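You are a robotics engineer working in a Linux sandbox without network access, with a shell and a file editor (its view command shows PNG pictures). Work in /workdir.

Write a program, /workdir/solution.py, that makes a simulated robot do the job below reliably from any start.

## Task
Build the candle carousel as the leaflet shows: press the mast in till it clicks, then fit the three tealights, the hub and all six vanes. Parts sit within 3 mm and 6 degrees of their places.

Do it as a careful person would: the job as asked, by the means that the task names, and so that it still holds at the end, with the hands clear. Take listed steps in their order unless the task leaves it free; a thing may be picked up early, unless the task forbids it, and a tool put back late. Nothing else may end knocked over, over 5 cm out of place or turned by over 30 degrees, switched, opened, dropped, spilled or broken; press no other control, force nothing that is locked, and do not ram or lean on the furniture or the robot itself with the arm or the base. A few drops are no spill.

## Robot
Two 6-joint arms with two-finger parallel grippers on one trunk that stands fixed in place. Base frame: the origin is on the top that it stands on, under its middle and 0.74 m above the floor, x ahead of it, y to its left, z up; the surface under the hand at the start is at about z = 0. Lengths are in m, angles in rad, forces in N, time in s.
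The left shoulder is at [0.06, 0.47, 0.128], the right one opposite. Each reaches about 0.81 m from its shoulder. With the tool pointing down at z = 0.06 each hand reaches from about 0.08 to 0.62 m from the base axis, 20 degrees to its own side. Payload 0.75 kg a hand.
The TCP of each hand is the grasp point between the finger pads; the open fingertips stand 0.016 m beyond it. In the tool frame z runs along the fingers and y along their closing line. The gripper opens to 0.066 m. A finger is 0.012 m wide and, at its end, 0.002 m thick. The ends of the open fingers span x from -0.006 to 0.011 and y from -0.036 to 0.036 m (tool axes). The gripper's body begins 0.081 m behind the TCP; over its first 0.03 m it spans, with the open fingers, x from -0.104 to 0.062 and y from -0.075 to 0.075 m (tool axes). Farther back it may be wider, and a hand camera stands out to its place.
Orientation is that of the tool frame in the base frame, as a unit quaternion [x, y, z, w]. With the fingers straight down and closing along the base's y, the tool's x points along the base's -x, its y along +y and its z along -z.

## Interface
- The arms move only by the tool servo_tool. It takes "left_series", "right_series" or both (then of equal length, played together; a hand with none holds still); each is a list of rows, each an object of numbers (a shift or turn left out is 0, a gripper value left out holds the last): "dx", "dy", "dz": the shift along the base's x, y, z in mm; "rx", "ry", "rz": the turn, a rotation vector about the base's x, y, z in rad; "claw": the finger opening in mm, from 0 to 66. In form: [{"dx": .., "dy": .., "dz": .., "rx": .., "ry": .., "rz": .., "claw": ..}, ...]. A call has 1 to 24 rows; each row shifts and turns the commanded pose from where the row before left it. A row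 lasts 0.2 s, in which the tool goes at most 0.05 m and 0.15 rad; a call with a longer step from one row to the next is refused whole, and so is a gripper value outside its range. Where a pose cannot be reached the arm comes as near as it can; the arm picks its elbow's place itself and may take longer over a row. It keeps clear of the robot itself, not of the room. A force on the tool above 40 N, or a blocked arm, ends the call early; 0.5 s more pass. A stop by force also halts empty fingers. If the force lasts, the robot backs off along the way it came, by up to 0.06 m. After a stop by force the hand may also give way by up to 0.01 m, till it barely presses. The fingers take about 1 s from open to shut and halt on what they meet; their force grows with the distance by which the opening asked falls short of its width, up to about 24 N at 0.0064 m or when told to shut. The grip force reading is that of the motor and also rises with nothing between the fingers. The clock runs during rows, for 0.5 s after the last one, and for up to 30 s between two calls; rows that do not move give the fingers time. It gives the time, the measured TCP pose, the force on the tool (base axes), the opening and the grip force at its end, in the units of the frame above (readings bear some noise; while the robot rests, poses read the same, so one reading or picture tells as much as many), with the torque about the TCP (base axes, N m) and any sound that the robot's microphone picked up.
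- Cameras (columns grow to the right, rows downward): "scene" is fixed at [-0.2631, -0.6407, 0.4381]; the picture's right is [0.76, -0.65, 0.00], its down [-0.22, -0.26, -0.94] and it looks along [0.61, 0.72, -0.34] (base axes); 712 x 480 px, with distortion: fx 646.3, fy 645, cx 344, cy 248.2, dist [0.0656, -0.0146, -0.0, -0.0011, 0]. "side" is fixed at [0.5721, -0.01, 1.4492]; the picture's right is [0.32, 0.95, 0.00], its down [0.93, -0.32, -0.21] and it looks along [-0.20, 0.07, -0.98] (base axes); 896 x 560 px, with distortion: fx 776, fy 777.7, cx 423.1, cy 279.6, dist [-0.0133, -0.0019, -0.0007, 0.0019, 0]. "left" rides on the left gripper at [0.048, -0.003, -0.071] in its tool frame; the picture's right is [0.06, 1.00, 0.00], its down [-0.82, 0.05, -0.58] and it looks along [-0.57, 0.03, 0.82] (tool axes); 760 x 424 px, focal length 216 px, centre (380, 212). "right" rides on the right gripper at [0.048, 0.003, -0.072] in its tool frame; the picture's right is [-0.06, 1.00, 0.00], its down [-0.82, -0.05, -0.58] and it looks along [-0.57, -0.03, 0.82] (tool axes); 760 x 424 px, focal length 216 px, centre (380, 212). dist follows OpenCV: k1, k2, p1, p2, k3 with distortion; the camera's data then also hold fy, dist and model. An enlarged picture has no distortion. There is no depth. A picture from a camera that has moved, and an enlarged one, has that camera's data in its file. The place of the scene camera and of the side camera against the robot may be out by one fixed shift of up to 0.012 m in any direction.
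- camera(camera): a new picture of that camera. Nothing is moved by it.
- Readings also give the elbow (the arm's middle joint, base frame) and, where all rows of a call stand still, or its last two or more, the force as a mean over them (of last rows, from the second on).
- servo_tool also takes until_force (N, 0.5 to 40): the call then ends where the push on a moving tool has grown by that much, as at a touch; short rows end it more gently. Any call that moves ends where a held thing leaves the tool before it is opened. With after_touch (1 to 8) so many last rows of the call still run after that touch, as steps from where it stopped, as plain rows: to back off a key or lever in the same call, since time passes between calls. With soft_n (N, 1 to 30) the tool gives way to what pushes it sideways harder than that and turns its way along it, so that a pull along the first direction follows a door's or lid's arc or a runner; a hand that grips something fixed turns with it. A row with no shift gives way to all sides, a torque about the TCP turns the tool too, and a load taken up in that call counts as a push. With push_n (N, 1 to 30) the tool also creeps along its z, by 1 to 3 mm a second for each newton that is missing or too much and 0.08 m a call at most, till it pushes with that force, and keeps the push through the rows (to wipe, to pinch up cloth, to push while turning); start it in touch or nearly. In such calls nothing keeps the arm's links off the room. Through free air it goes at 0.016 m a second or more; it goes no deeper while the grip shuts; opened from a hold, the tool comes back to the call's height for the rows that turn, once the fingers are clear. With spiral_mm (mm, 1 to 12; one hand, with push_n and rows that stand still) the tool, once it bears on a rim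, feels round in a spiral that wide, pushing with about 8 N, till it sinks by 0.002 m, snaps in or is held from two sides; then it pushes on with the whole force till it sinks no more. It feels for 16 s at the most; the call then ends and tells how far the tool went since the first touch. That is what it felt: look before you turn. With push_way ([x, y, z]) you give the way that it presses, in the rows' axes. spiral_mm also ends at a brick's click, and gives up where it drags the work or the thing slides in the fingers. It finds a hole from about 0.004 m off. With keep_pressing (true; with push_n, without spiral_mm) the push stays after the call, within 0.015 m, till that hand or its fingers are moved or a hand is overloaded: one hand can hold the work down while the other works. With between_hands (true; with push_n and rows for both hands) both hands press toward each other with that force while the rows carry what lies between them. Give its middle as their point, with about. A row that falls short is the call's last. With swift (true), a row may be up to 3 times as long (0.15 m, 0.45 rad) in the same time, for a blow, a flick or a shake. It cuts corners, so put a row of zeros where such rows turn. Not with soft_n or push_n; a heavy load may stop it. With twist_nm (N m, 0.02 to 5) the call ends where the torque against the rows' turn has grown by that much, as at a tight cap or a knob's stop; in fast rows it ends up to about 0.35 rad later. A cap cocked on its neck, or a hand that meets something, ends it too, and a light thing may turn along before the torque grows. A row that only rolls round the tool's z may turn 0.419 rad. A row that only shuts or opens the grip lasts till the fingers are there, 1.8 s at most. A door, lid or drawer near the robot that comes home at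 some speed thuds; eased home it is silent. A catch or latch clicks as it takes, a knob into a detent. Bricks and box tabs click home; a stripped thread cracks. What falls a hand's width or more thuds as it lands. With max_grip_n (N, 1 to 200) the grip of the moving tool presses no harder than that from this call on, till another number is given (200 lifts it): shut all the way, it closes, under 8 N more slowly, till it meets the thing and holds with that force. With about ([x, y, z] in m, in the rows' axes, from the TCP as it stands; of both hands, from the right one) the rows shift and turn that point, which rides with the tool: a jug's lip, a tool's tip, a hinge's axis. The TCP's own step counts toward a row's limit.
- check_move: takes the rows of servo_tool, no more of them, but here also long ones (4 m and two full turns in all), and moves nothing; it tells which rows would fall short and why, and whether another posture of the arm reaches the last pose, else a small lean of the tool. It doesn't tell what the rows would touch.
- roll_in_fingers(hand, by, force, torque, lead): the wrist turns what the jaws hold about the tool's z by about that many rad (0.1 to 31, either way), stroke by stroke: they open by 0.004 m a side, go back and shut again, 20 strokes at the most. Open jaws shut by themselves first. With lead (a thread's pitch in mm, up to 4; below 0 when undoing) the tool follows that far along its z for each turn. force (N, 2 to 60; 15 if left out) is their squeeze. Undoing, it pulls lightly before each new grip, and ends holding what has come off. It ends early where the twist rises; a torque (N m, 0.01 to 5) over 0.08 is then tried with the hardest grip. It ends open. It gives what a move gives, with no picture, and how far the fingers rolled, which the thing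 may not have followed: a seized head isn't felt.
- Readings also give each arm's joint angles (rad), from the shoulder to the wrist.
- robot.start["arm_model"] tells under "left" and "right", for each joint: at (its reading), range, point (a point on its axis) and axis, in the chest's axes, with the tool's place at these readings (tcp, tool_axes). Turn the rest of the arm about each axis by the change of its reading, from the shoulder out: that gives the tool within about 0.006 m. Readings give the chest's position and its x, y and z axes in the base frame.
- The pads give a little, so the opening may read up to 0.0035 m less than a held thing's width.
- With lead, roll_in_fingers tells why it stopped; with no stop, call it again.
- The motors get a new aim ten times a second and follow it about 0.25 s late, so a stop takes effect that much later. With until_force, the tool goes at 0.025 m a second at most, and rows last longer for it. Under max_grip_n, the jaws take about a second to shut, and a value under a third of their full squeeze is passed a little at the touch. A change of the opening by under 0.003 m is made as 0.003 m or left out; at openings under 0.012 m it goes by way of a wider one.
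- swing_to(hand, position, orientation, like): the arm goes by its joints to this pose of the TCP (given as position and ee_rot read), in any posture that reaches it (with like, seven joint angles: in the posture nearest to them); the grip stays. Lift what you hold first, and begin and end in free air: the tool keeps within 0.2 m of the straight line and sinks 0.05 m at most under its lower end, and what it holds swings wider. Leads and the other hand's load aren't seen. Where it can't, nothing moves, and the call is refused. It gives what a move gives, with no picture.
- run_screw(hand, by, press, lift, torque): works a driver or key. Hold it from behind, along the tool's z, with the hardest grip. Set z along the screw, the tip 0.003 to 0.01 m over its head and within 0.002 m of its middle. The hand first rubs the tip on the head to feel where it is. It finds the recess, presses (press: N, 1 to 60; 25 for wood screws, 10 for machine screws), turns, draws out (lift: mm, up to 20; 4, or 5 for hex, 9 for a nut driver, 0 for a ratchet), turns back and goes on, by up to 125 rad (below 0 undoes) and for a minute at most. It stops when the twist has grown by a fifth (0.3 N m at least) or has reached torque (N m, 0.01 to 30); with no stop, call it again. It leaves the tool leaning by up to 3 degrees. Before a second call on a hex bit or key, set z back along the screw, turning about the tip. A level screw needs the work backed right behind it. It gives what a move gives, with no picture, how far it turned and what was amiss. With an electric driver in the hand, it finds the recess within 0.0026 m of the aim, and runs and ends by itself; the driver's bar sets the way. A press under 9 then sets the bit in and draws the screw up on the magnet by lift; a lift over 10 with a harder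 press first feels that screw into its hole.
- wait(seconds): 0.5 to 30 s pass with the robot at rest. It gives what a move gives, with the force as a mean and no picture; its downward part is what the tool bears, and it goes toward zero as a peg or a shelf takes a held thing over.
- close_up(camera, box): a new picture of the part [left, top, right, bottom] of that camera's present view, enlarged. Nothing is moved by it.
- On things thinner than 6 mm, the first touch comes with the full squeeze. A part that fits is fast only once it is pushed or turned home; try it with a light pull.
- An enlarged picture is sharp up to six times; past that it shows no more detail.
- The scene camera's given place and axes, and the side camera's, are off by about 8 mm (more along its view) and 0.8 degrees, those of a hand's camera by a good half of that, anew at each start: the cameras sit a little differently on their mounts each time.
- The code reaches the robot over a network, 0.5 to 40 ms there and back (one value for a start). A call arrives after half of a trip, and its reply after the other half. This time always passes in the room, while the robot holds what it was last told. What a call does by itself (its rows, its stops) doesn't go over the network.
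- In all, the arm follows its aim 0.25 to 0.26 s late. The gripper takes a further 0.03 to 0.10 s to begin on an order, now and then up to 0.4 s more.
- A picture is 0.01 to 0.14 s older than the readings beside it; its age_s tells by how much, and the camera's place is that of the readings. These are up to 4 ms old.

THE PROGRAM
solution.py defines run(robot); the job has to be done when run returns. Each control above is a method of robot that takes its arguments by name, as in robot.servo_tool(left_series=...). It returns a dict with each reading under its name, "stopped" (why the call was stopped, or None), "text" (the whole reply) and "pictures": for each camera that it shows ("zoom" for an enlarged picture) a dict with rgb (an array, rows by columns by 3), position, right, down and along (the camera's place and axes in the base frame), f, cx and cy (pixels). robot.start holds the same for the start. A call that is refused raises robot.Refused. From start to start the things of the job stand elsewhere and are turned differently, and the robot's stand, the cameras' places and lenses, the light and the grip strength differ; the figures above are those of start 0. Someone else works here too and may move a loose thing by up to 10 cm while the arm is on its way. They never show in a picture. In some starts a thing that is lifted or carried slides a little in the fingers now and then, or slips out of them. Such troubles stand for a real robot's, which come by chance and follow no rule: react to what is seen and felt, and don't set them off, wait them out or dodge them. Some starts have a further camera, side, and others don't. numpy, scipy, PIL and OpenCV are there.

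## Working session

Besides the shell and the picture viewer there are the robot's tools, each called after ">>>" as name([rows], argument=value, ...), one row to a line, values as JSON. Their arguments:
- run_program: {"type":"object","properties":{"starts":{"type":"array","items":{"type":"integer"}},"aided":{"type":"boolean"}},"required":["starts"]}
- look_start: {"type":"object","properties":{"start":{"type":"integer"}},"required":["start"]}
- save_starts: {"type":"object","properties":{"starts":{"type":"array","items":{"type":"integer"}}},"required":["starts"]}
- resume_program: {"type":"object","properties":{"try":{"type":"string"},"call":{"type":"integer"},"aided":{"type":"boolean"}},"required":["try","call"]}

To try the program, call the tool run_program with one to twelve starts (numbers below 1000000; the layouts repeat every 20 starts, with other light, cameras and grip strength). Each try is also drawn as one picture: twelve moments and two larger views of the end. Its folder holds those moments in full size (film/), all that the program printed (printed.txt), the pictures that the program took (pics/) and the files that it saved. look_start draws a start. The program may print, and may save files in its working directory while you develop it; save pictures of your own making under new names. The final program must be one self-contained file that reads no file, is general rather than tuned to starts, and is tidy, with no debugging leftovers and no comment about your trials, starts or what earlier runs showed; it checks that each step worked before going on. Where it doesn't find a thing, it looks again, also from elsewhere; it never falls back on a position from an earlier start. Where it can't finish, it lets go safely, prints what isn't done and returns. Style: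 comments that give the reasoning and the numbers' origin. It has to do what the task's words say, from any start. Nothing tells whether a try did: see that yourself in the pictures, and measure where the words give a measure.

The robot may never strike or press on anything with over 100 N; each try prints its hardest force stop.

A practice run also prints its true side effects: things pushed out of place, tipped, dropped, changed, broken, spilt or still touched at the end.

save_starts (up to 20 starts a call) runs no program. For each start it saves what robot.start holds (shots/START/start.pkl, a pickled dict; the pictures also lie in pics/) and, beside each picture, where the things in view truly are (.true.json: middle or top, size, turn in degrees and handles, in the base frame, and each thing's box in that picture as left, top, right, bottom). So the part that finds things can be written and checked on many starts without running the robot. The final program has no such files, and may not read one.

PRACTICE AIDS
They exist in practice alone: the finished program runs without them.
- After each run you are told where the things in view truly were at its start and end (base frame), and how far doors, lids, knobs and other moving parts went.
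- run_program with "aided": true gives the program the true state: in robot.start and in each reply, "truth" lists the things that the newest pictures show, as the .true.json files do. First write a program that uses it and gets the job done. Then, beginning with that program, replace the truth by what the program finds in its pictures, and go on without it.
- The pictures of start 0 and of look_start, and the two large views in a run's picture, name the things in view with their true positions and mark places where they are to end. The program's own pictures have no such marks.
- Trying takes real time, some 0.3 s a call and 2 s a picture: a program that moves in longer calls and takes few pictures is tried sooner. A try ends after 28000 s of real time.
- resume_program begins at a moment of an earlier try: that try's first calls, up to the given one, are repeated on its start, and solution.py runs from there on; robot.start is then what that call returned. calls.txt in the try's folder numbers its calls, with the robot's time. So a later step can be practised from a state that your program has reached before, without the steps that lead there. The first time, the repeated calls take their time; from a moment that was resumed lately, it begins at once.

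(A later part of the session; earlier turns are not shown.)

View /workdir/v/a.png

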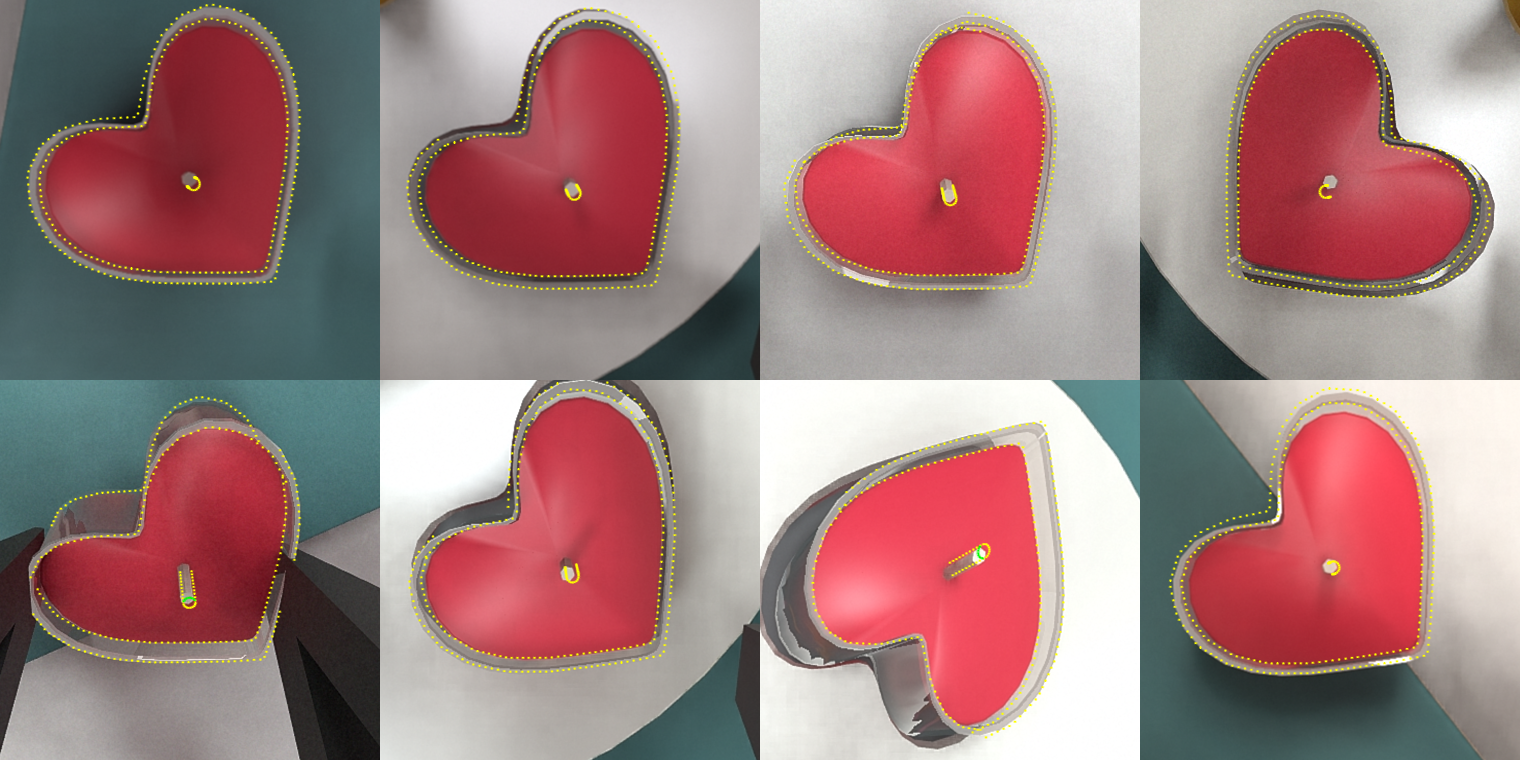

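```bash
cd /workdir; wc -l src/*.py dev/*.py | tail -80
```

```text
   359 src/i_grasps.py
   349 src/j_hands.py
   319 src/k_job.py
    30 dev/bench.py
     9 dev/build.py
    32 dev/dv.py
     9 dev/dv2.py
     3 dev/ed.py
    21 dev/errs.py
    72 dev/k0.py
    55 dev/k1.py
     5 dev/ld.py
    49 dev/mock.py
    12 dev/off.py
    98 dev/pm.py
    15 dev/sheet.py
    45 dev/sv.py
    17 dev/t1.py
    17 dev/t10.py
    29 dev/t11.py
    42 dev/t12.py
    17 dev/t13.py
    27 dev/t14.py
    13 dev/t15.py
    27 dev/t16.py
     4 dev/t17.py
    14 dev/t18.py
    18 dev/t2.py
    15 dev/t20.py
     3 dev/t21.py
    56 dev/t22.py
    13 dev/t23.py
    21 dev/t24.py
    21 dev/t25.py
    15 dev/t26.py
    33 dev/t27.py
     6 dev/t28.py
    17 dev/t3.py
     6 dev/t30.py
     8 dev/t31.py
    14 dev/t32.py
     6 dev/t33.py
     7 dev/t34.py
     9 dev/t35.py
     6 dev/t36.py
     6 dev/t37.py
    16 dev/t38.py
    18 dev/t39.py
    14 dev/t4.py
    21 dev/t40.py
    20 dev/t41.py
    19 dev/t43.py
    22 dev/t44.py
    16 dev/t45.py
    16 dev/t46.py
    15 dev/t47.py
    14 dev/t5.py
    15 dev/t50.py
     6 dev/t51.py
    22 dev/t52.py
    23 dev/t6.py
    20 dev/t7.py
    39 dev/t8.py
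    21 dev/t9.py
    17 dev/vw.py
    10 dev/wd.py
    23 dev/x_1.py
    22 dev/x_2.py
    15 dev/x_3.py
    39 dev/x_4.py
    35 dev/x_5.py
    74 dev/x_6.py
    13 dev/x_7.py
    24 dev/x_body.py
    27 dev/x_ctrl.py
    24 dev/x_ctrl2.py
     3 dev/x_full.py
     8 dev/x_survey.py
    72 dev/xlib.py
  4396 total
```

```bash
cd /workdir; cat src/a_geom.py src/b_models.py
```

```text
import collections
import contextlib
import copy
import functools
import itertools
import math

import cv2
import numpy as np
from scipy.spatial import ConvexHull, cKDTree
from scipy.spatial.transform import Rotation

cv2.setNumThreads(1)
MM = 1e-3
DEG = math.pi / 180
X, Y, Z = np.eye(3)


# --------------------------------------------------------------------------
# Rigid motions (4x4 matrices; a_b maps coordinates of frame b into frame a)
# --------------------------------------------------------------------------

def rot(vector):
    return cv2.Rodrigues(np.asarray(vector, float))[0]


def rot_vector(R):
    axis = np.array([R[2, 1] - R[1, 2], R[0, 2] - R[2, 0], R[1, 0] - R[0, 1]]) / 2
    sine, cosine = np.linalg.norm(axis), (np.trace(R) - 1) / 2
    if cosine < -0.999:
        return cv2.Rodrigues(np.ascontiguousarray(R))[0].ravel()
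    return axis * (math.atan2(sine, cosine) / sine) if sine > 1e-9 else axis


def frame(R=None, p=(0, 0, 0)):
    M = np.eye(4)
    if R is not None:
        M[:3, :3] = R
    M[:3, 3] = p
    return M


def shift(x=0.0, y=0.0, z=0.0):
    return frame(None, (x, y, z))


def turn(axis, angle):
    return frame(rot(np.asarray(axis) * angle))


def inverse(M):
    return frame(M[:3, :3].T, -M[:3, :3].T @ M[:3, 3])


def apply(M, points):
    return np.asarray(points) @ M[:3, :3].T + M[:3, 3]


def unit(v):
    return v / np.maximum(np.linalg.norm(v, axis=-1, keepdims=True), 1e-12)


def difference(A, B):
    """Shift and rotation vector, both in world axes, that take pose A to pose B."""
    return np.r_[B[:3, 3] - A[:3, 3], rot_vector(B[:3, :3] @ A[:3, :3].T)]


def moved(M, step):
    """The inverse of difference(): M shifted, and turned about its own origin."""
    return frame(rot(step[3:]) @ M[:3, :3], M[:3, 3] + step[:3])


def apart(A, B):
    d = difference(A, B)
    return np.linalg.norm(d[:3]), np.linalg.norm(d[3:])


def swing(a, b):
    """The smallest rotation that takes direction a to direction b."""
    axis = np.cross(a, b)
    if np.linalg.norm(axis) < 1e-9 and np.dot(a, b) < 0:
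        return rot(math.pi * unit(np.cross(a, [0.36, 0.48, 0.8])))
    return rot(unit(axis) * math.atan2(np.linalg.norm(axis), np.dot(a, b)))


def tilt(M):
    return math.acos(np.clip(M[2, 2], -1, 1))


def yaw(M):
    return math.atan2(M[1, 0], M[0, 0])


def wrapped(angle):
    return (angle + math.pi) % (2 * math.pi) - math.pi


def level(M):
    return frame(swing(M[:3, 2], Z) @ M[:3, :3], M[:3, 3])


def orthonormal(M):
    u, _, vt = np.linalg.svd(M[:3, :3])
    return frame(u @ vt, M[:3, 3])


def heading(degrees):
    return rot(degrees * DEG * Z) @ X


def stack_dot(a, b):
    return np.einsum("...i,...i->...", a, b)


# --------------------------------------------------------------------------
# Shapes: unions of convex solids. One model serves to fit pictures, to work
# out what hides what, and to check clearances.
# --------------------------------------------------------------------------

class Solid:
    """The convex hull of some points (in mm), with its face planes and edges; see-through without a colour."""

    def __init__(self, points, colour=None, outline=True):
        points = np.asarray(points, float) * MM
        hull = ConvexHull(points)
        self.colour = colour
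        self.corners = points[hull.vertices]
        _, first = np.unique(np.round(hull.equations * [1, 1, 1, 100], 4) + 0.0, axis=0, return_index=True)
        self.normals, self.offsets = hull.equations[first, :3], hull.equations[first, 3]
        self.centre = (self.corners.min(0) + self.corners.max(0)) / 2
        self.radius = np.linalg.norm(self.corners - self.centre, axis=1).max()
        self.triangles = points[hull.simplices]
        self.triangle_normals = hull.equations[:, :3]
        self.edges = []
        for face, others in enumerate(hull.neighbors if outline else ()):
            for k, other in enumerate(others):
                n1, n2 = hull.equations[face, :3], hull.equations[other, :3]
                if other > face and n1 @ n2 < 0.9995:
                    a, b = points[np.delete(hull.simplices[face], k)]
                    # Only folds sharper than 60 degrees show reliably as a step in shade.
                    self.edges.append((a, b, n1, n2, n1 @ n2 < 0.5, colour, None))


def ring(radius, sides=32):
    angles = np.arange(sides) * 2 * math.pi / sides
    return radius * np.c_[np.cos(angles), np.sin(angles)]


def rectangle(x0, x1, y0, y1):
    return np.array([[x0, y0], [x1, y0], [x1, y1], [x0, y1]], float)


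def rounded(x0, x1, y0, y1, radius):
    arc = ring(radius, 12)[:4]
    centres = rectangle(x0 + radius, x1 - radius, y0 + radius, y1 - radius)
    return np.vstack([turned(arc, (k + 2) * math.pi / 2) + centre for k, centre in enumerate(centres)])


def at_height(outline, z):
    return np.c_[outline, np.full(len(outline), float(z))]


def prism(outline, z0, z1):
    return np.vstack([at_height(outline, z0), at_height(outline, z1)])


def chamfered(outline, z0, z1, chamfer):
    """A prism from z0 to z1 whose edges at z1 are broken."""
    return np.vstack([prism(outline, z0, z1 - math.copysign(chamfer, z1 - z0)), at_height(grown(outline, -chamfer), z1)])


def box(x0, x1, y0, y1, z0, z1):
    return prism(rectangle(x0, x1, y0, y1), z0, z1)


def lathe(profile, sides=32):
    return np.vstack([at_height(ring(r, sides), z) for r, z in profile])


def turned(outline, angle):
    c, s = math.cos(angle), math.sin(angle)
    return np.asarray(outline) @ np.array([[c, s], [-s, c]])


def grown(outline, by):
    """A counter-clockwise outline with every side moved outward."""
    along = unit(np.roll(outline, -1, 0) - outline)
    out = np.c_[along[:, 1], -along[:, 0]]
    before = np.roll(out, 1, 0)
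    return outline + by * (out + before) / np.maximum(1 + stack_dot(out, before), 0.3)[:, None]


def hole_edges(outline, top, chamfer, colour):
    """The edges of a chamfered hole in a level face (mm).

    The chamfer is lit like the face, so what shows is its lower edge, or its
    upper edge where the chamfer itself is turned away from the camera.
    """
    lower = at_height(outline, top - chamfer) * MM
    upper = at_height(grown(outline, chamfer), top) * MM
    edges = []
    for i in range(len(outline)):
        j = (i + 1) % len(outline)
        inward = np.cross(Z, unit(lower[j] - lower[i]))
        slope = unit(inward + Z)
        edges.append((lower[i], lower[j], slope, inward, True, colour, top * MM))
        edges.append((upper[i], upper[j], Z, slope, False, colour, top * MM))
    return edges


def rim_edges(outline, z, colour):
    """The rim of a level face, for things whose sides don't show reliably (mm)."""
    rim = at_height(outline, z) * MM
    return [(a, b, Z, unit(0.01 * np.cross(unit(b - a), Z) - Z), False, colour, None)
            for a, b in zip(np.roll(rim, 1, 0), rim)]


def wall_edges(outline, z, side, colour):
    """Edges that show only where the wall below (side 1) or above (-1) them is turned away from the camera (mm)."""
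    rim = at_height(outline, z) * MM
    return [(a, b, side * Z, np.cross(unit(b - a), Z), False, colour, None) for a, b in zip(np.roll(rim, 1, 0), rim)]


class Shape:
    """A rigid thing, with points strewn along its edges and over its skin."""

    def __init__(self, solids, spacing, edges=()):
        self.solids = solids
        self.entry = np.zeros(3)    # the point that enters the thing's seat first
        self.least_share = 0.55     # of its outline, a true fit finds this much at the least
        self.fuzz = 0.15 * MM       # how well the modelled edges agree with the real ones
        self.opaque = [s for s in solids if s.colour]
        self.corners = np.vstack([s.corners for s in solids])
        self.centre = (self.corners.min(0) + self.corners.max(0)) / 2
        self.radius = np.linalg.norm(self.corners - self.centre, axis=1).max()
        self.datum = self.centre    # the point by which its place is judged
        rows = []
        for a, b, n1, n2, fold, colour, face_z in [e for s in self.opaque for e in s.edges] + list(edges):
            count = max(1, round(np.linalg.norm(b - a) / (spacing * MM)))
            along, out = unit(b - a), unit(n1 + n2)
            for t in (np.arange(count) + 0.5) / count:
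                p = a + t * (b - a)
                probe = p + 0.3 * MM * out if face_z is None else np.r_[p[:2], face_z + 0.2 * MM]
                rows.append(np.r_[p, along, n1, n2, probe, fold, colour, face_z is not None])
        rows = np.array(rows).reshape(-1, 18)
        rows = rows[self.distance(rows[:, 12:15], self.opaque) > 0]
        self.points, self.along, self.normal1, self.normal2, self.probes = (rows[:, i:i + 3] for i in range(0, 15, 3))
        self.fold, self.colour, self.in_hole = rows[:, 15] > 0, rows[:, 16].astype(int), rows[:, 17] > 0

    def distance(self, points, solids=None):
        """Signed distance of points from the shape; near corners it errs on the short side."""
        return np.min([(points @ s.normals.T + s.offsets).max(-1) for s in solids or self.solids], axis=0)

    @functools.cache
    def skin(self, spacing, visible=False):
        """Points about `spacing` mm apart all over the surface, with their normals and colours."""
        rng = np.random.default_rng(0)
        rows = []
        solids = self.opaque if visible else self.solids
        for s in solids:
            a, b, c = s.triangles.transpose(1, 0, 2)
            area = np.linalg.norm(np.cross(b - a, c - a), axis=1) / 2
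            pick = rng.choice(len(area), int(8 * area.sum() / (spacing * MM) ** 2) + 8, p=area / area.sum())
            points = np.einsum("nk,nkj->nj", rng.dirichlet((1, 1, 1), len(pick)), s.triangles[pick])
            rows.append(np.c_[points, s.triangle_normals[pick], np.full(len(pick), s.colour or 0)])
        rows = np.vstack(rows)
        rows = rows[self.distance(rows[:, :3] + 0.1 * MM * rows[:, 3:6], solids) > 0]
        cells = np.c_[np.floor(rows[:, :3] / (spacing * MM)), np.round(rows[:, 3:6] * 0.8)]
        rows = rows[np.unique(cells, axis=0, return_index=True)[1]]
        return rows[:, :3], rows[:, 3:6], rows[:, 6].astype(int)

    @functools.cache
    def outposts(self):
        """Some thirty points that span the shape."""
        points = np.vstack([self.corners, self.skin(4)[0]])
        chosen = [np.argmax(np.linalg.norm(points - self.centre, axis=1))]
        nearest = np.inf
        for _ in range(29):
            nearest = np.minimum(nearest, np.linalg.norm(points - points[chosen[-1]], axis=1))
            chosen.append(np.argmax(nearest))
        return points[chosen]

    def hides(self, eye, points):
        """Which points are hidden from the eye (both in this shape's frame)."""
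        hidden = np.zeros(len(points), bool)
        rays = points - eye
        square = np.maximum(stack_dot(rays, rays), 1e-12)
        for s in self.opaque:
            to_centre = s.centre - eye
            t = np.clip(rays @ to_centre / square, 0, 1)
            miss = t * t * square - 2 * t * (rays @ to_centre) + to_centre @ to_centre
            near = np.flatnonzero((miss < s.radius ** 2) & ~hidden)
            if len(near):
                slope = rays[near] @ s.normals.T
                slope[np.abs(slope) < 1e-12] = 1e-12
                t = -(s.normals @ eye + s.offsets) / slope
                enter = np.where(slope < 0, t, 0).max(1)
                leave = np.where(slope > 0, t, 1).min(1)
                hidden[near] = np.maximum(enter, 0) < np.minimum(leave, 1)
        return hidden
# --------------------------------------------------------------------------
# The kit and the gripper. Sizes are in mm and were measured in close-ups.
# The world frame lies on the table under the middle of the work board.
# --------------------------------------------------------------------------

TEAL, PINK, WOOD, BRASS, RED, CLEAR, WICK, WHITE, BLACK, GREY = range(1, 11)
BOARD_HALF, BOARD_TOP = np.array([0.16, 0.4]), 0.009
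TABLE_HALF = np.array([0.375, 0.65])    # walls stand right behind its far edge and its left end
HOLDERS = [(x, y) for x in (-90, -15, 60) for y in (-135, -260)]
HOLDER_TOP = 26
STAND = (70, 150)
BASE_RADIUS, BASE_HEIGHT = 82.1, 20
BASE_POSE = shift(-0.01, 0, BOARD_TOP)
POCKET_DEPTH, SOCKET_DEPTH = 6, 14
MAST_LENGTH, NEEDLE_LENGTH = 150, 21     # the needle's length within the hub
HUB_TOP, SLOT_RADIUS = 15.6, 20.55
PEG_LENGTH, SHANK_HEIGHT, SHANK_WIDTH = 14, 13.4, 8.9
HALF_POCKET = np.array([(20.3, 0), (17.5, 4), (13.1, 9.1), (8.7, 13.9), (3.7, 18.5), (-1.5, 21.6), (-7, 23.1),
                        (-12.7, 22.4), (-17.4, 19.1), (-19.6, 14), (-18.9, 9.1), (-15.8, 5), (-13.5, 0)])
HALF_CUP = np.array([(18.6, 0), (15.9, 3.5), (11.5, 8.6), (7.2, 13.4), (2.2, 17.8), (-2.9, 20.6), (-8.1, 21.5),
                     (-12.9, 20.3), (-16.5, 17.5), (-18, 13.7), (-17.7, 10), (-15.4, 5.4), (-11.2, 0)])
POCKET, CUP = (np.vstack([half, half[-2:0:-1] * [1, -1]]) for half in (HALF_POCKET, HALF_CUP))
WAX_HEIGHT, CUP_HEIGHT = 14.5, 18.4
# In the base's frame; the hearts point outward.
POCKETS = [turn(Z, k * 120 * DEG + math.pi) @ shift(0.05, 0, (BASE_HEIGHT - POCKET_DEPTH) * MM) for k in range(3)]
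# In the hub's frame; a vane's frame has its origin where the peg meets the shank, x toward the petal.
# The peg's 0.4 mm of play lets the petal droop. Put in so, a vane also doesn't jam as the hub tips under it.
SLOTS = [turn(Z, k * 60 * DEG) @ shift(SLOT_RADIUS * MM, 0, HUB_TOP * MM) @ turn(Y, 1.5 * DEG) for k in range(6)]
# The petal's frame in the vane's: x along its midrib, z normal to it.
PETAL = shift(0.0207, 0, 0.011) @ turn(X, 31.5 * DEG)


def board_shape():
    outline = rectangle(-160, 160, -400, 400)
    return Shape([Solid(prism(outline, 0, 9), TEAL, False)], 5, rim_edges(outline, 9, TEAL))


def blocks_shape():
    """The six vane holders and the mast's stand, which are glued to the board."""
    solids = [Solid(chamfered(rounded(-7, 7, -37, 11, 3) + at, 9, HOLDER_TOP, 0.8), WOOD) for at in HOLDERS]
    solids.append(Solid(chamfered(rounded(-16, 16, -16, 16, 3) + STAND, 9, 27, 0.8), WOOD))
    holes = [e for at in HOLDERS for e in hole_edges(rectangle(-2.8, 2.8, -3.8, 3.8) + at, HOLDER_TOP, 1.2, WOOD)]
    return Shape(solids, 1.5, holes)


def base_shape():
    holes = hole_edges(ring(5.2, 20), BASE_HEIGHT, 1.2, WHITE)
    for pocket in POCKETS:
        holes += hole_edges(turned(POCKET + [50, 0], yaw(pocket)), BASE_HEIGHT, 1.15, WHITE)
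    return Shape([Solid(prism(ring(BASE_RADIUS, 48), 0, BASE_HEIGHT), WHITE)], 2, holes)


def mast_shape():
    return Shape([Solid(lathe([(4, 0), (5, 1), (5, 14.5)], 24), BRASS),
                  Solid(lathe([(11, 14), (11, 16.8), (6.3, 21.6)], 24), BRASS),
                  Solid(lathe([(6.25, 15), (6.25, 127.5), (4.2, 129)], 24), BRASS),
                  Solid(lathe([(2, 128), (2, 147), (0.3, 150)], 12), GREY)], 1.5)


def hub_shape():
    slot = rectangle(SLOT_RADIUS - 3.7, SLOT_RADIUS + 3.7, -2.75, 2.75)
    holes = [e for k in range(6) for e in hole_edges(turned(slot, k * 60 * DEG), HUB_TOP, 1.25, WOOD)]
    return Shape([Solid(lathe([(27.1, 0), (28.1, 1), (28.1, HUB_TOP - 1), (27.1, HUB_TOP)], 48), WOOD),
                  Solid(lathe([(7.5, 5), (7.5, 30.5), (4.9, 33.7), (3.7, 34)], 24), WOOD)], 1, holes)


def vane_shape():
    t = np.arange(28) * 2 * math.pi / 28
    petal = np.c_[33 * (1 - np.cos(t)), 16.43 * np.sin(t) * (1 - 0.3 * np.cos(t))]
    return Shape([Solid(box(-4.45, 35.5, -SHANK_WIDTH / 2, SHANK_WIDTH / 2, 0, SHANK_HEIGHT), WOOD),
                  Solid(chamfered(rectangle(-3.5, 3.5, -2.5, 2.5), 1, -PEG_LENGTH, 1), WOOD),
                  Solid(apply(PETAL, prism(petal, -0.85, 0.85) * MM) / MM, PINK)], 1)


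def tealight_shape():
    """Red wax in a clear, tapering cup. The bright red ends at the wax's far edge, and at the cup's near rim."""
    halves = (slice(0, 13), list(range(12, 24)) + [0])
    edges = (wall_edges(CUP, WAX_HEIGHT, 1, RED) + wall_edges(CUP, CUP_HEIGHT, -1, RED)
             + wall_edges(grown(CUP, 1.2), CUP_HEIGHT, 1, CLEAR) + wall_edges(grown(CUP, -1), 0, -1, CLEAR))
    return Shape([Solid(prism(grown(CUP, 0.3)[half], 0, CUP_HEIGHT), None, False) for half in halves]
                 + [Solid(prism(grown(CUP, -1)[half], 1, WAX_HEIGHT), RED, False) for half in halves]
                 + [Solid(prism(ring(0.9, 20), WAX_HEIGHT, 24), WICK)], 1, edges)


TIP = np.array([0.00355, 0, 0.0157])    # between the ends of the fingers, in the tool frame
WIDE_OPEN = 0.066


def finger_section(z):
    """A finger tapers to 10 x 1.6 mm; its inner face leans by 6 degrees, so that the tips meet first."""
    back = TIP[2] / MM - z
    return at_height(rectangle(-1.4 - 0.377 * back, 8.5 + 0.199 * back, 0.108 * back, 1.6 + 0.448 * back), z)


@functools.cache
def fingers_shape(opening_mm):
    solids = []
    for side in (1, -1):
        def placed(points):
            return (points + [0, opening_mm / 2, 0]) * [1, side, 1]
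        end = Solid(placed(np.vstack([finger_section(15.7), finger_section(-26)])), BLACK)
        end.edges = [e[:4] + (False,) + e[5:] for e in end.edges if max(e[0][2], e[1][2]) > 0]
        shoulder = np.vstack([finger_section(-26), at_height(rectangle(-24, 21.5, 6, 25.5), -42)])
        heel = np.vstack([shoulder[4:], box(-27.5, 30, 7.3, 29, -63, -51)])
        solids += [end] + [Solid(placed(p), BLACK, False) for p in (shoulder, heel, box(-20, 22, 8.4, 29, -82, -62))]
    return Shape(solids, 1.5)


def gripper_shape():
    """Rail, motor, wrist, hand camera with its stalk, and the housing opposite to it."""
    boxes = [(-40, 32, -75, 75, -108, -80), (-42, 34, -24, 24, -146, -108), (-40, 40, -40, 40, -230, -146),
             (39, 63, -11, 11, -100, -73), (30, 42, -4, 4, -92, -82),
             (-105, -56, -24, 24, -138, -84), (-60, -38, -16, 16, -134, -106)]
    return Shape([Solid(box(*b), BLACK, False) for b in boxes], 1)


BOARD, BLOCKS, BASE, MAST, HUB, VANE, TEALIGHT, GRIPPER = (
    board_shape(), blocks_shape(), base_shape(), mast_shape(), hub_shape(), vane_shape(), tealight_shape(),
    gripper_shape())
SHAPES = {"mast": MAST, "tealight": TEALIGHT, "hub": HUB, "vane": VANE}
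VANE.entry, VANE.datum, VANE.least_share = -PEG_LENGTH * MM * Z, np.zeros(3), 0.52
# Brass and glass show their outlines poorly.
MAST.least_share, MAST.fuzz = 0.4, 0.3 * MM
TEALIGHT.least_share, TEALIGHT.fuzz = 0.45, 0.45 * MM
```

```bash
cd /workdir; cat src/c_vision.py
```

```text
# --------------------------------------------------------------------------
# Pictures: colours, and fitting shapes to the edges that a picture shows
# --------------------------------------------------------------------------

def ramp(value, low, high):
    return np.clip((value - low) / (high - low), 0, 1)


def chroma(rgb):
    """log(R/G) and log(B/G), which hardly change with brightness; +8 tames the grain in shadows."""
    logs = np.log(rgb + np.float32(8))
    return logs[..., 0] - logs[..., 1], logs[..., 2] - logs[..., 1]


def likeness(colour, rgb, cast):
    """How much pixels look like a material, from 0 to 1.

    In chroma() the board lies at (-0.33, 0), petals near (0.42, 0.15), wood
    near (0.27, -0.38), brass near (0.23, -0.9) and wax near (1.2, 0.27).
    """
    a, b = chroma(rgb)
    a, b = a - cast[0], b - cast[1]
    bright = np.maximum(np.maximum(rgb[..., 0], rgb[..., 1]), rgb[..., 2])
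    if colour == TEAL:
        return ramp(-a, 0.10, 0.20) * ramp(-np.abs(b), -0.3, -0.2) * ramp(bright, 20, 35)
    if colour == PINK:
        return ramp(a, 0.05, 0.16) * ramp(b - 0.12 * a, 0.0, 0.045) * ramp(-a, -0.9, -0.7) * ramp(bright, 25, 45)
    if colour == WOOD:
        return ramp(-b, 0.13, 0.24) * ramp(a, -0.03, 0.08) * ramp(bright, 25, 45)
    if colour == BRASS:
        return 0.15 + 0.85 * ramp(-b, 0.2, 0.55)      # its edges mirror what is around
    if colour == CLEAR:
        return ramp(a, -0.22, -0.08) * np.maximum(ramp(a, 0.1, 0.3), ramp(-bright, -170, -130))
    if colour == WICK:
        return ramp(-a, -0.6, -0.35)
    if colour == RED:
        return ramp(a, 0.55, 0.85) * ramp(b, -0.2, -0.05)
    grey = ramp(-np.hypot(a, b), -0.24, -0.14)
    if colour == BLACK:
        return ramp(-np.hypot(a, b), -0.35, -0.22) * ramp(-bright, -105, -75) * ramp(a, -0.2, -0.1)
    return grey * ramp(bright, 50, 90) if colour == WHITE else grey


def colour_cast(rgb):
    """The camera's colour cast, from how the board departs from its usual colour."""
    pixels = rgb[::3, ::3].reshape(-1, 3).astype(np.float32)
    a, b = chroma(pixels)
    teal = (a < -0.17) & (np.abs(b) < 0.25) & (pixels[:, 1] > 60)
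    return (np.median(a[teal]) + 0.33, np.median(b[teal])) if teal.sum() > 300 else None


class Thing:
    def __init__(self, name, shape, pose):
        self.name, self.shape, self.pose = name, shape, pose
        self.information = prior(2 * MM, 2 * DEG)
        self.seat = None        # once it is in its place
        self.doubtful = False   # in its place, but not seen to be quite home
        self.shunned = set()    # grasps that have failed on it where it lies

    @property
    def middle(self):
        return apply(self.pose, self.shape.centre)


def unhidden(eye, points, things):
    """Which world points no thing hides from the eye."""
    seen = np.ones(len(points), bool)
    # Stop a little short, or what a thing rests on would hide the edges that touch it.
    points = points + 1.5 * MM * unit(eye - points)
    rays = points - eye
    square = stack_dot(rays, rays)
    for thing in things:
        centre = apply(thing.pose, thing.shape.centre) - eye
        t = np.clip(rays @ centre / square, 0, 1)
        near = seen & (t * t * square - 2 * t * (rays @ centre) + centre @ centre < thing.shape.radius ** 2)
        if near.any():
            back = inverse(thing.pose)
            seen[near] = ~thing.shape.hides(apply(back, eye), apply(back, points[near]))
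    return seen


class View:
    """A picture, with the pose of its camera (x right, y down, z along the view)."""

    def __init__(self, picture, pose, cast):
        self.rgb = np.ascontiguousarray(picture["rgb"], np.uint8)
        self.f, self.middle = float(picture["f"]), np.array([picture["cx"], picture["cy"]], float) - 0.5
        self.size = np.array(self.rgb.shape[1::-1])
        self.pose, self.cast = pose, cast
        self.blockers = []      # the robot's own parts, where they stood when this was taken
        self.masks = {}
        self._smooth = None

    @property
    def smooth(self):
        if self._smooth is None:
            self._smooth = cv2.GaussianBlur(self.rgb, (0, 0), 0.6)
        return self._smooth

    def project(self, points):
        local = (np.asarray(points) - self.pose[:3, 3]) @ self.pose[:3, :3]
        depth = local[..., 2]
        return self.f * local[..., :2] / np.maximum(depth, 1e-4)[..., None] + self.middle, depth

    def inside(self, pixels, depth, margin=2):
        return (depth > 0.01) & np.all((pixels > margin) & (pixels < self.size - 1 - margin), axis=-1)

    def rays(self, pixels):
        flat = (np.asarray(pixels, float) - self.middle) / self.f
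        return unit(np.concatenate([flat, np.ones(flat.shape[:-1] + (1,))], -1) @ self.pose[:3, :3].T)

    def on_plane(self, pixels, z):
        rays = self.rays(pixels)
        return self.pose[:3, 3] + rays * ((z - self.pose[2, 3]) / np.minimum(rays[..., 2], -1e-3))[..., None]

    def mask(self, colour):
        if colour not in self.masks:
            like = likeness(colour, self.smooth.astype(np.float32), self.cast)
            self.masks[colour] = (like * 255).astype(np.uint8)
        return self.masks[colour]

    def sample(self, pixels):
        grid = np.asarray(pixels, np.float32)
        return cv2.remap(self.smooth, grid[..., 0], grid[..., 1], cv2.INTER_LINEAR,
                         borderMode=cv2.BORDER_REPLICATE).astype(np.float32)

    def unhidden(self, points, things):
        return unhidden(self.pose[:3, 3], points, list(things) + self.blockers)

    def forget(self):
        """Free the memory that can be worked out again."""
        self.masks, self._smooth = {}, None


def visible_edges(view, thing, others, limit=450):
    """Edge points of a thing that should show: world points, pixels, outward picture normals, ..."""
    shape, R = thing.shape, thing.pose[:3, :3]
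    to_eye = unit(apply(inverse(thing.pose), view.pose[:3, 3]) - shape.points)
    face1, face2 = stack_dot(to_eye, shape.normal1), stack_dot(to_eye, shape.normal2)
    outline = face1 * face2 < 0
    # A fold counts only where both faces show some width.
    index = np.flatnonzero(outline | (shape.fold & (np.minimum(face1, face2) > 0.2)))
    points = apply(thing.pose, shape.points[index])
    pixels, depth = view.project(points)
    keep = view.inside(pixels, depth)
    keep[keep] = view.unhidden(apply(thing.pose, shape.probes[index[keep]]), [thing] + list(others))
    keep = np.flatnonzero(keep)
    if len(keep) > limit:
        keep = keep[np.linspace(0, len(keep) - 1, limit).astype(int)]
    index, points, pixels, depth = index[keep], points[keep], pixels[keep], depth[keep]
    along = view.project(points + 0.1 * MM * shape.along[index] @ R.T)[0] - pixels
    normals = unit(np.c_[along[:, 1], -along[:, 0]])
    out = view.project(points + 0.1 * MM * (shape.normal1[index] + shape.normal2[index]) @ R.T)[0] - pixels
    normals *= np.where(stack_dot(normals, out) < 0, -1, 1)[:, None]
    return points, pixels, normals, depth, index, outline[index]


def match_edges(view, thing, others, reach):
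    """Look across every visible model edge, up to `reach` (m), for the real one."""
    points, pixels, normals, depth, index, outline = visible_edges(view, thing, others)
    if len(points) < 3:
        return None
    shape = thing.shape
    span = np.clip(reach * view.f / depth, 2.0, 60.0)
    steps = np.arange(-int(span.max()) - 4, int(span.max()) + 5)
    across = pixels[:, None] + steps[None, :, None] * normals[:, None]
    sideways = np.c_[-normals[:, 1], normals[:, 0]][:, None]
    rgb = (view.sample(across - sideways) + view.sample(across) + view.sample(across + sideways)) / 3
    step = np.linalg.norm(rgb[:, 2:] - rgb[:, :-2], axis=2) / 2
    like = np.empty(rgb.shape[:2], np.float32)
    colours = shape.colour[index]
    for colour in np.unique(colours):
        like[colours == colour] = likeness(colour, rgb[colours == colour], view.cast)
    # Columns from here on stand for steps[3:-3].
    before, here, after = step[:, 1:-3], step[:, 2:-2], step[:, 3:-1]
    inner, outer = (like[:, :-6] + like[:, 1:-5]) / 2, (like[:, 5:-1] + like[:, 6:]) / 2
    brightness = rgb.sum(2)
    darker = brightness[:, 5:-1] < brightness[:, 1:-5]
    plausible = np.where(outline[:, None], (0.04 + inner) * (1.25 - outer), 0.3 * inner * outer)
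    plausible = np.where(shape.in_hole[index, None], inner * darker, plausible)
    # The fingers' own outline is no edge of anything behind them.
    if BLACK not in colours:
        black = likeness(BLACK, rgb, view.cast) * ramp(-brightness, -170, -120)
        plausible *= np.where(shape.in_hole[index, None], 1, 1 - 0.9 * black[:, 6:])
    strength = here / (here + 5) * plausible * (here >= before) * (here > after) * (here > 1.5)
    offsets = steps[3:-3]
    nearness = np.exp(-(offsets / span[:, None]) ** 2) * (np.abs(offsets) <= span[:, None])
    rows, best = np.arange(len(points)), np.argmax(strength * nearness, axis=1)
    b, h, a = before[rows, best], here[rows, best], after[rows, best]
    offset = offsets[best] + np.clip((a - b) / (2 * np.maximum(2 * h - a - b, 1e-3)), -0.5, 0.5)
    weight = np.clip(strength[rows, best] * 1.5, 0, 1) * (nearness[rows, best] > 0)
    return dict(view=view, thing=thing, local=shape.points[index], normals=normals, weight=weight, span=span,
                goal=stack_dot(normals, pixels) + offset, outline=outline, colours=colours, depth=depth)


def edge_rows(match, pivot):
    """Misfit (px) of matched edges, and its change with a small motion of the thing about a pivot."""
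    view, normals = match["view"], match["normals"]
    points = apply(match["thing"].pose, match["local"])
    pixels, depth = view.project(points)
    flat = (pixels - view.middle) / view.f
    slope = np.c_[normals, -stack_dot(normals, flat)] @ view.pose[:3, :3].T * (view.f / depth)[:, None]
    return match["goal"] - stack_dot(normals, pixels), np.c_[slope, np.cross(points - pivot, slope)]


class Fit:
    """The outcome of a fit: the share of the outline found, how many of its points should show, the certainty."""

    def __init__(self, share=0.0, count=0, information=None, matches=()):
        self.share, self.count, self.matches = share, count, matches
        self.agreement = np.mean(np.concatenate([m["good"] * m["weight"] for m in matches])) if matches else 0.0
        self.information = np.zeros((6, 6)) if information is None else information

    def doubt(self):
        """Standard deviation of the place (m) and the turn (rad), in their worst directions."""
        spread = np.linalg.inv(self.information + np.diag([1e2] * 3 + [1.0] * 3))
        return tuple(math.sqrt(np.linalg.eigvalsh(spread[s, s])[-1]) for s in (slice(0, 3), slice(3, 6)))


def prior(place, angle):
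    """Information matrix of a belief with these standard deviations (one number, or one per axis)."""
    return np.diag(1 / np.r_[np.broadcast_to(place, 3), np.broadcast_to(angle, 3)] ** 2)


def fit_edges(pairs, movers, scene, reaches, belief, expected=None):
    """Move `movers` (things, or views) as one body till the (view, thing) pairs agree.

    `reaches` are the search widths (mm) of the rounds. `belief` is the
    information that the first mover has the `expected` pose (or its present one).
    """
    lead = movers[0]
    expected = lead.pose.copy() if expected is None else expected
    sign = -1 if isinstance(lead, View) else 1
    matches, information = [], np.zeros((6, 6))
    for reach in reaches:
        matches = [match_edges(view, thing, [t for t in scene if t is not thing], reach * MM) for view, thing in pairs]
        matches = [m for m in matches if m]
        if not matches:
            return Fit()
        for narrowing in (1.0, 0.7, 0.5):
            information, pull = np.zeros((6, 6)), np.zeros(6)
            for m in matches:
                misfit, jacobian = edge_rows(m, lead.pose[:3, 3])
                width = np.maximum(m["span"] * narrowing, 1.3)
                # An edge is found to about a third of a pixel, and neighbouring
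                # points err alike, so that about six of them count as one.
                variance = 6 * (0.35 ** 2 + (m["thing"].shape.fuzz * m["view"].f / m["depth"]) ** 2)
                weight = m["weight"] * np.clip(1 - (misfit / width) ** 2, 0, 1) ** 2 / variance
                information += jacobian.T @ (jacobian * weight[:, None])
                pull += sign * jacobian.T @ (weight * misfit)
            step = np.linalg.solve(information + belief, pull + belief @ difference(lead.pose, expected))
            pivot = lead.pose[:3, 3]
            motion = frame(rot(step[3:]), pivot + step[:3]) @ shift(*-pivot)
            for mover in movers:
                mover.pose = motion @ mover.pose
    found = count = 0
    for m in matches:
        tolerance = np.maximum(1.0, 0.45 * MM * m["view"].f / m["depth"])
        m["good"] = (np.abs(edge_rows(m, lead.pose[:3, 3])[0]) < tolerance) & (m["weight"] > 0.1)
        found, count = found + m["good"][m["outline"]].sum(), count + m["outline"].sum()
    return Fit(found / max(count, 1), count, information, matches)
```

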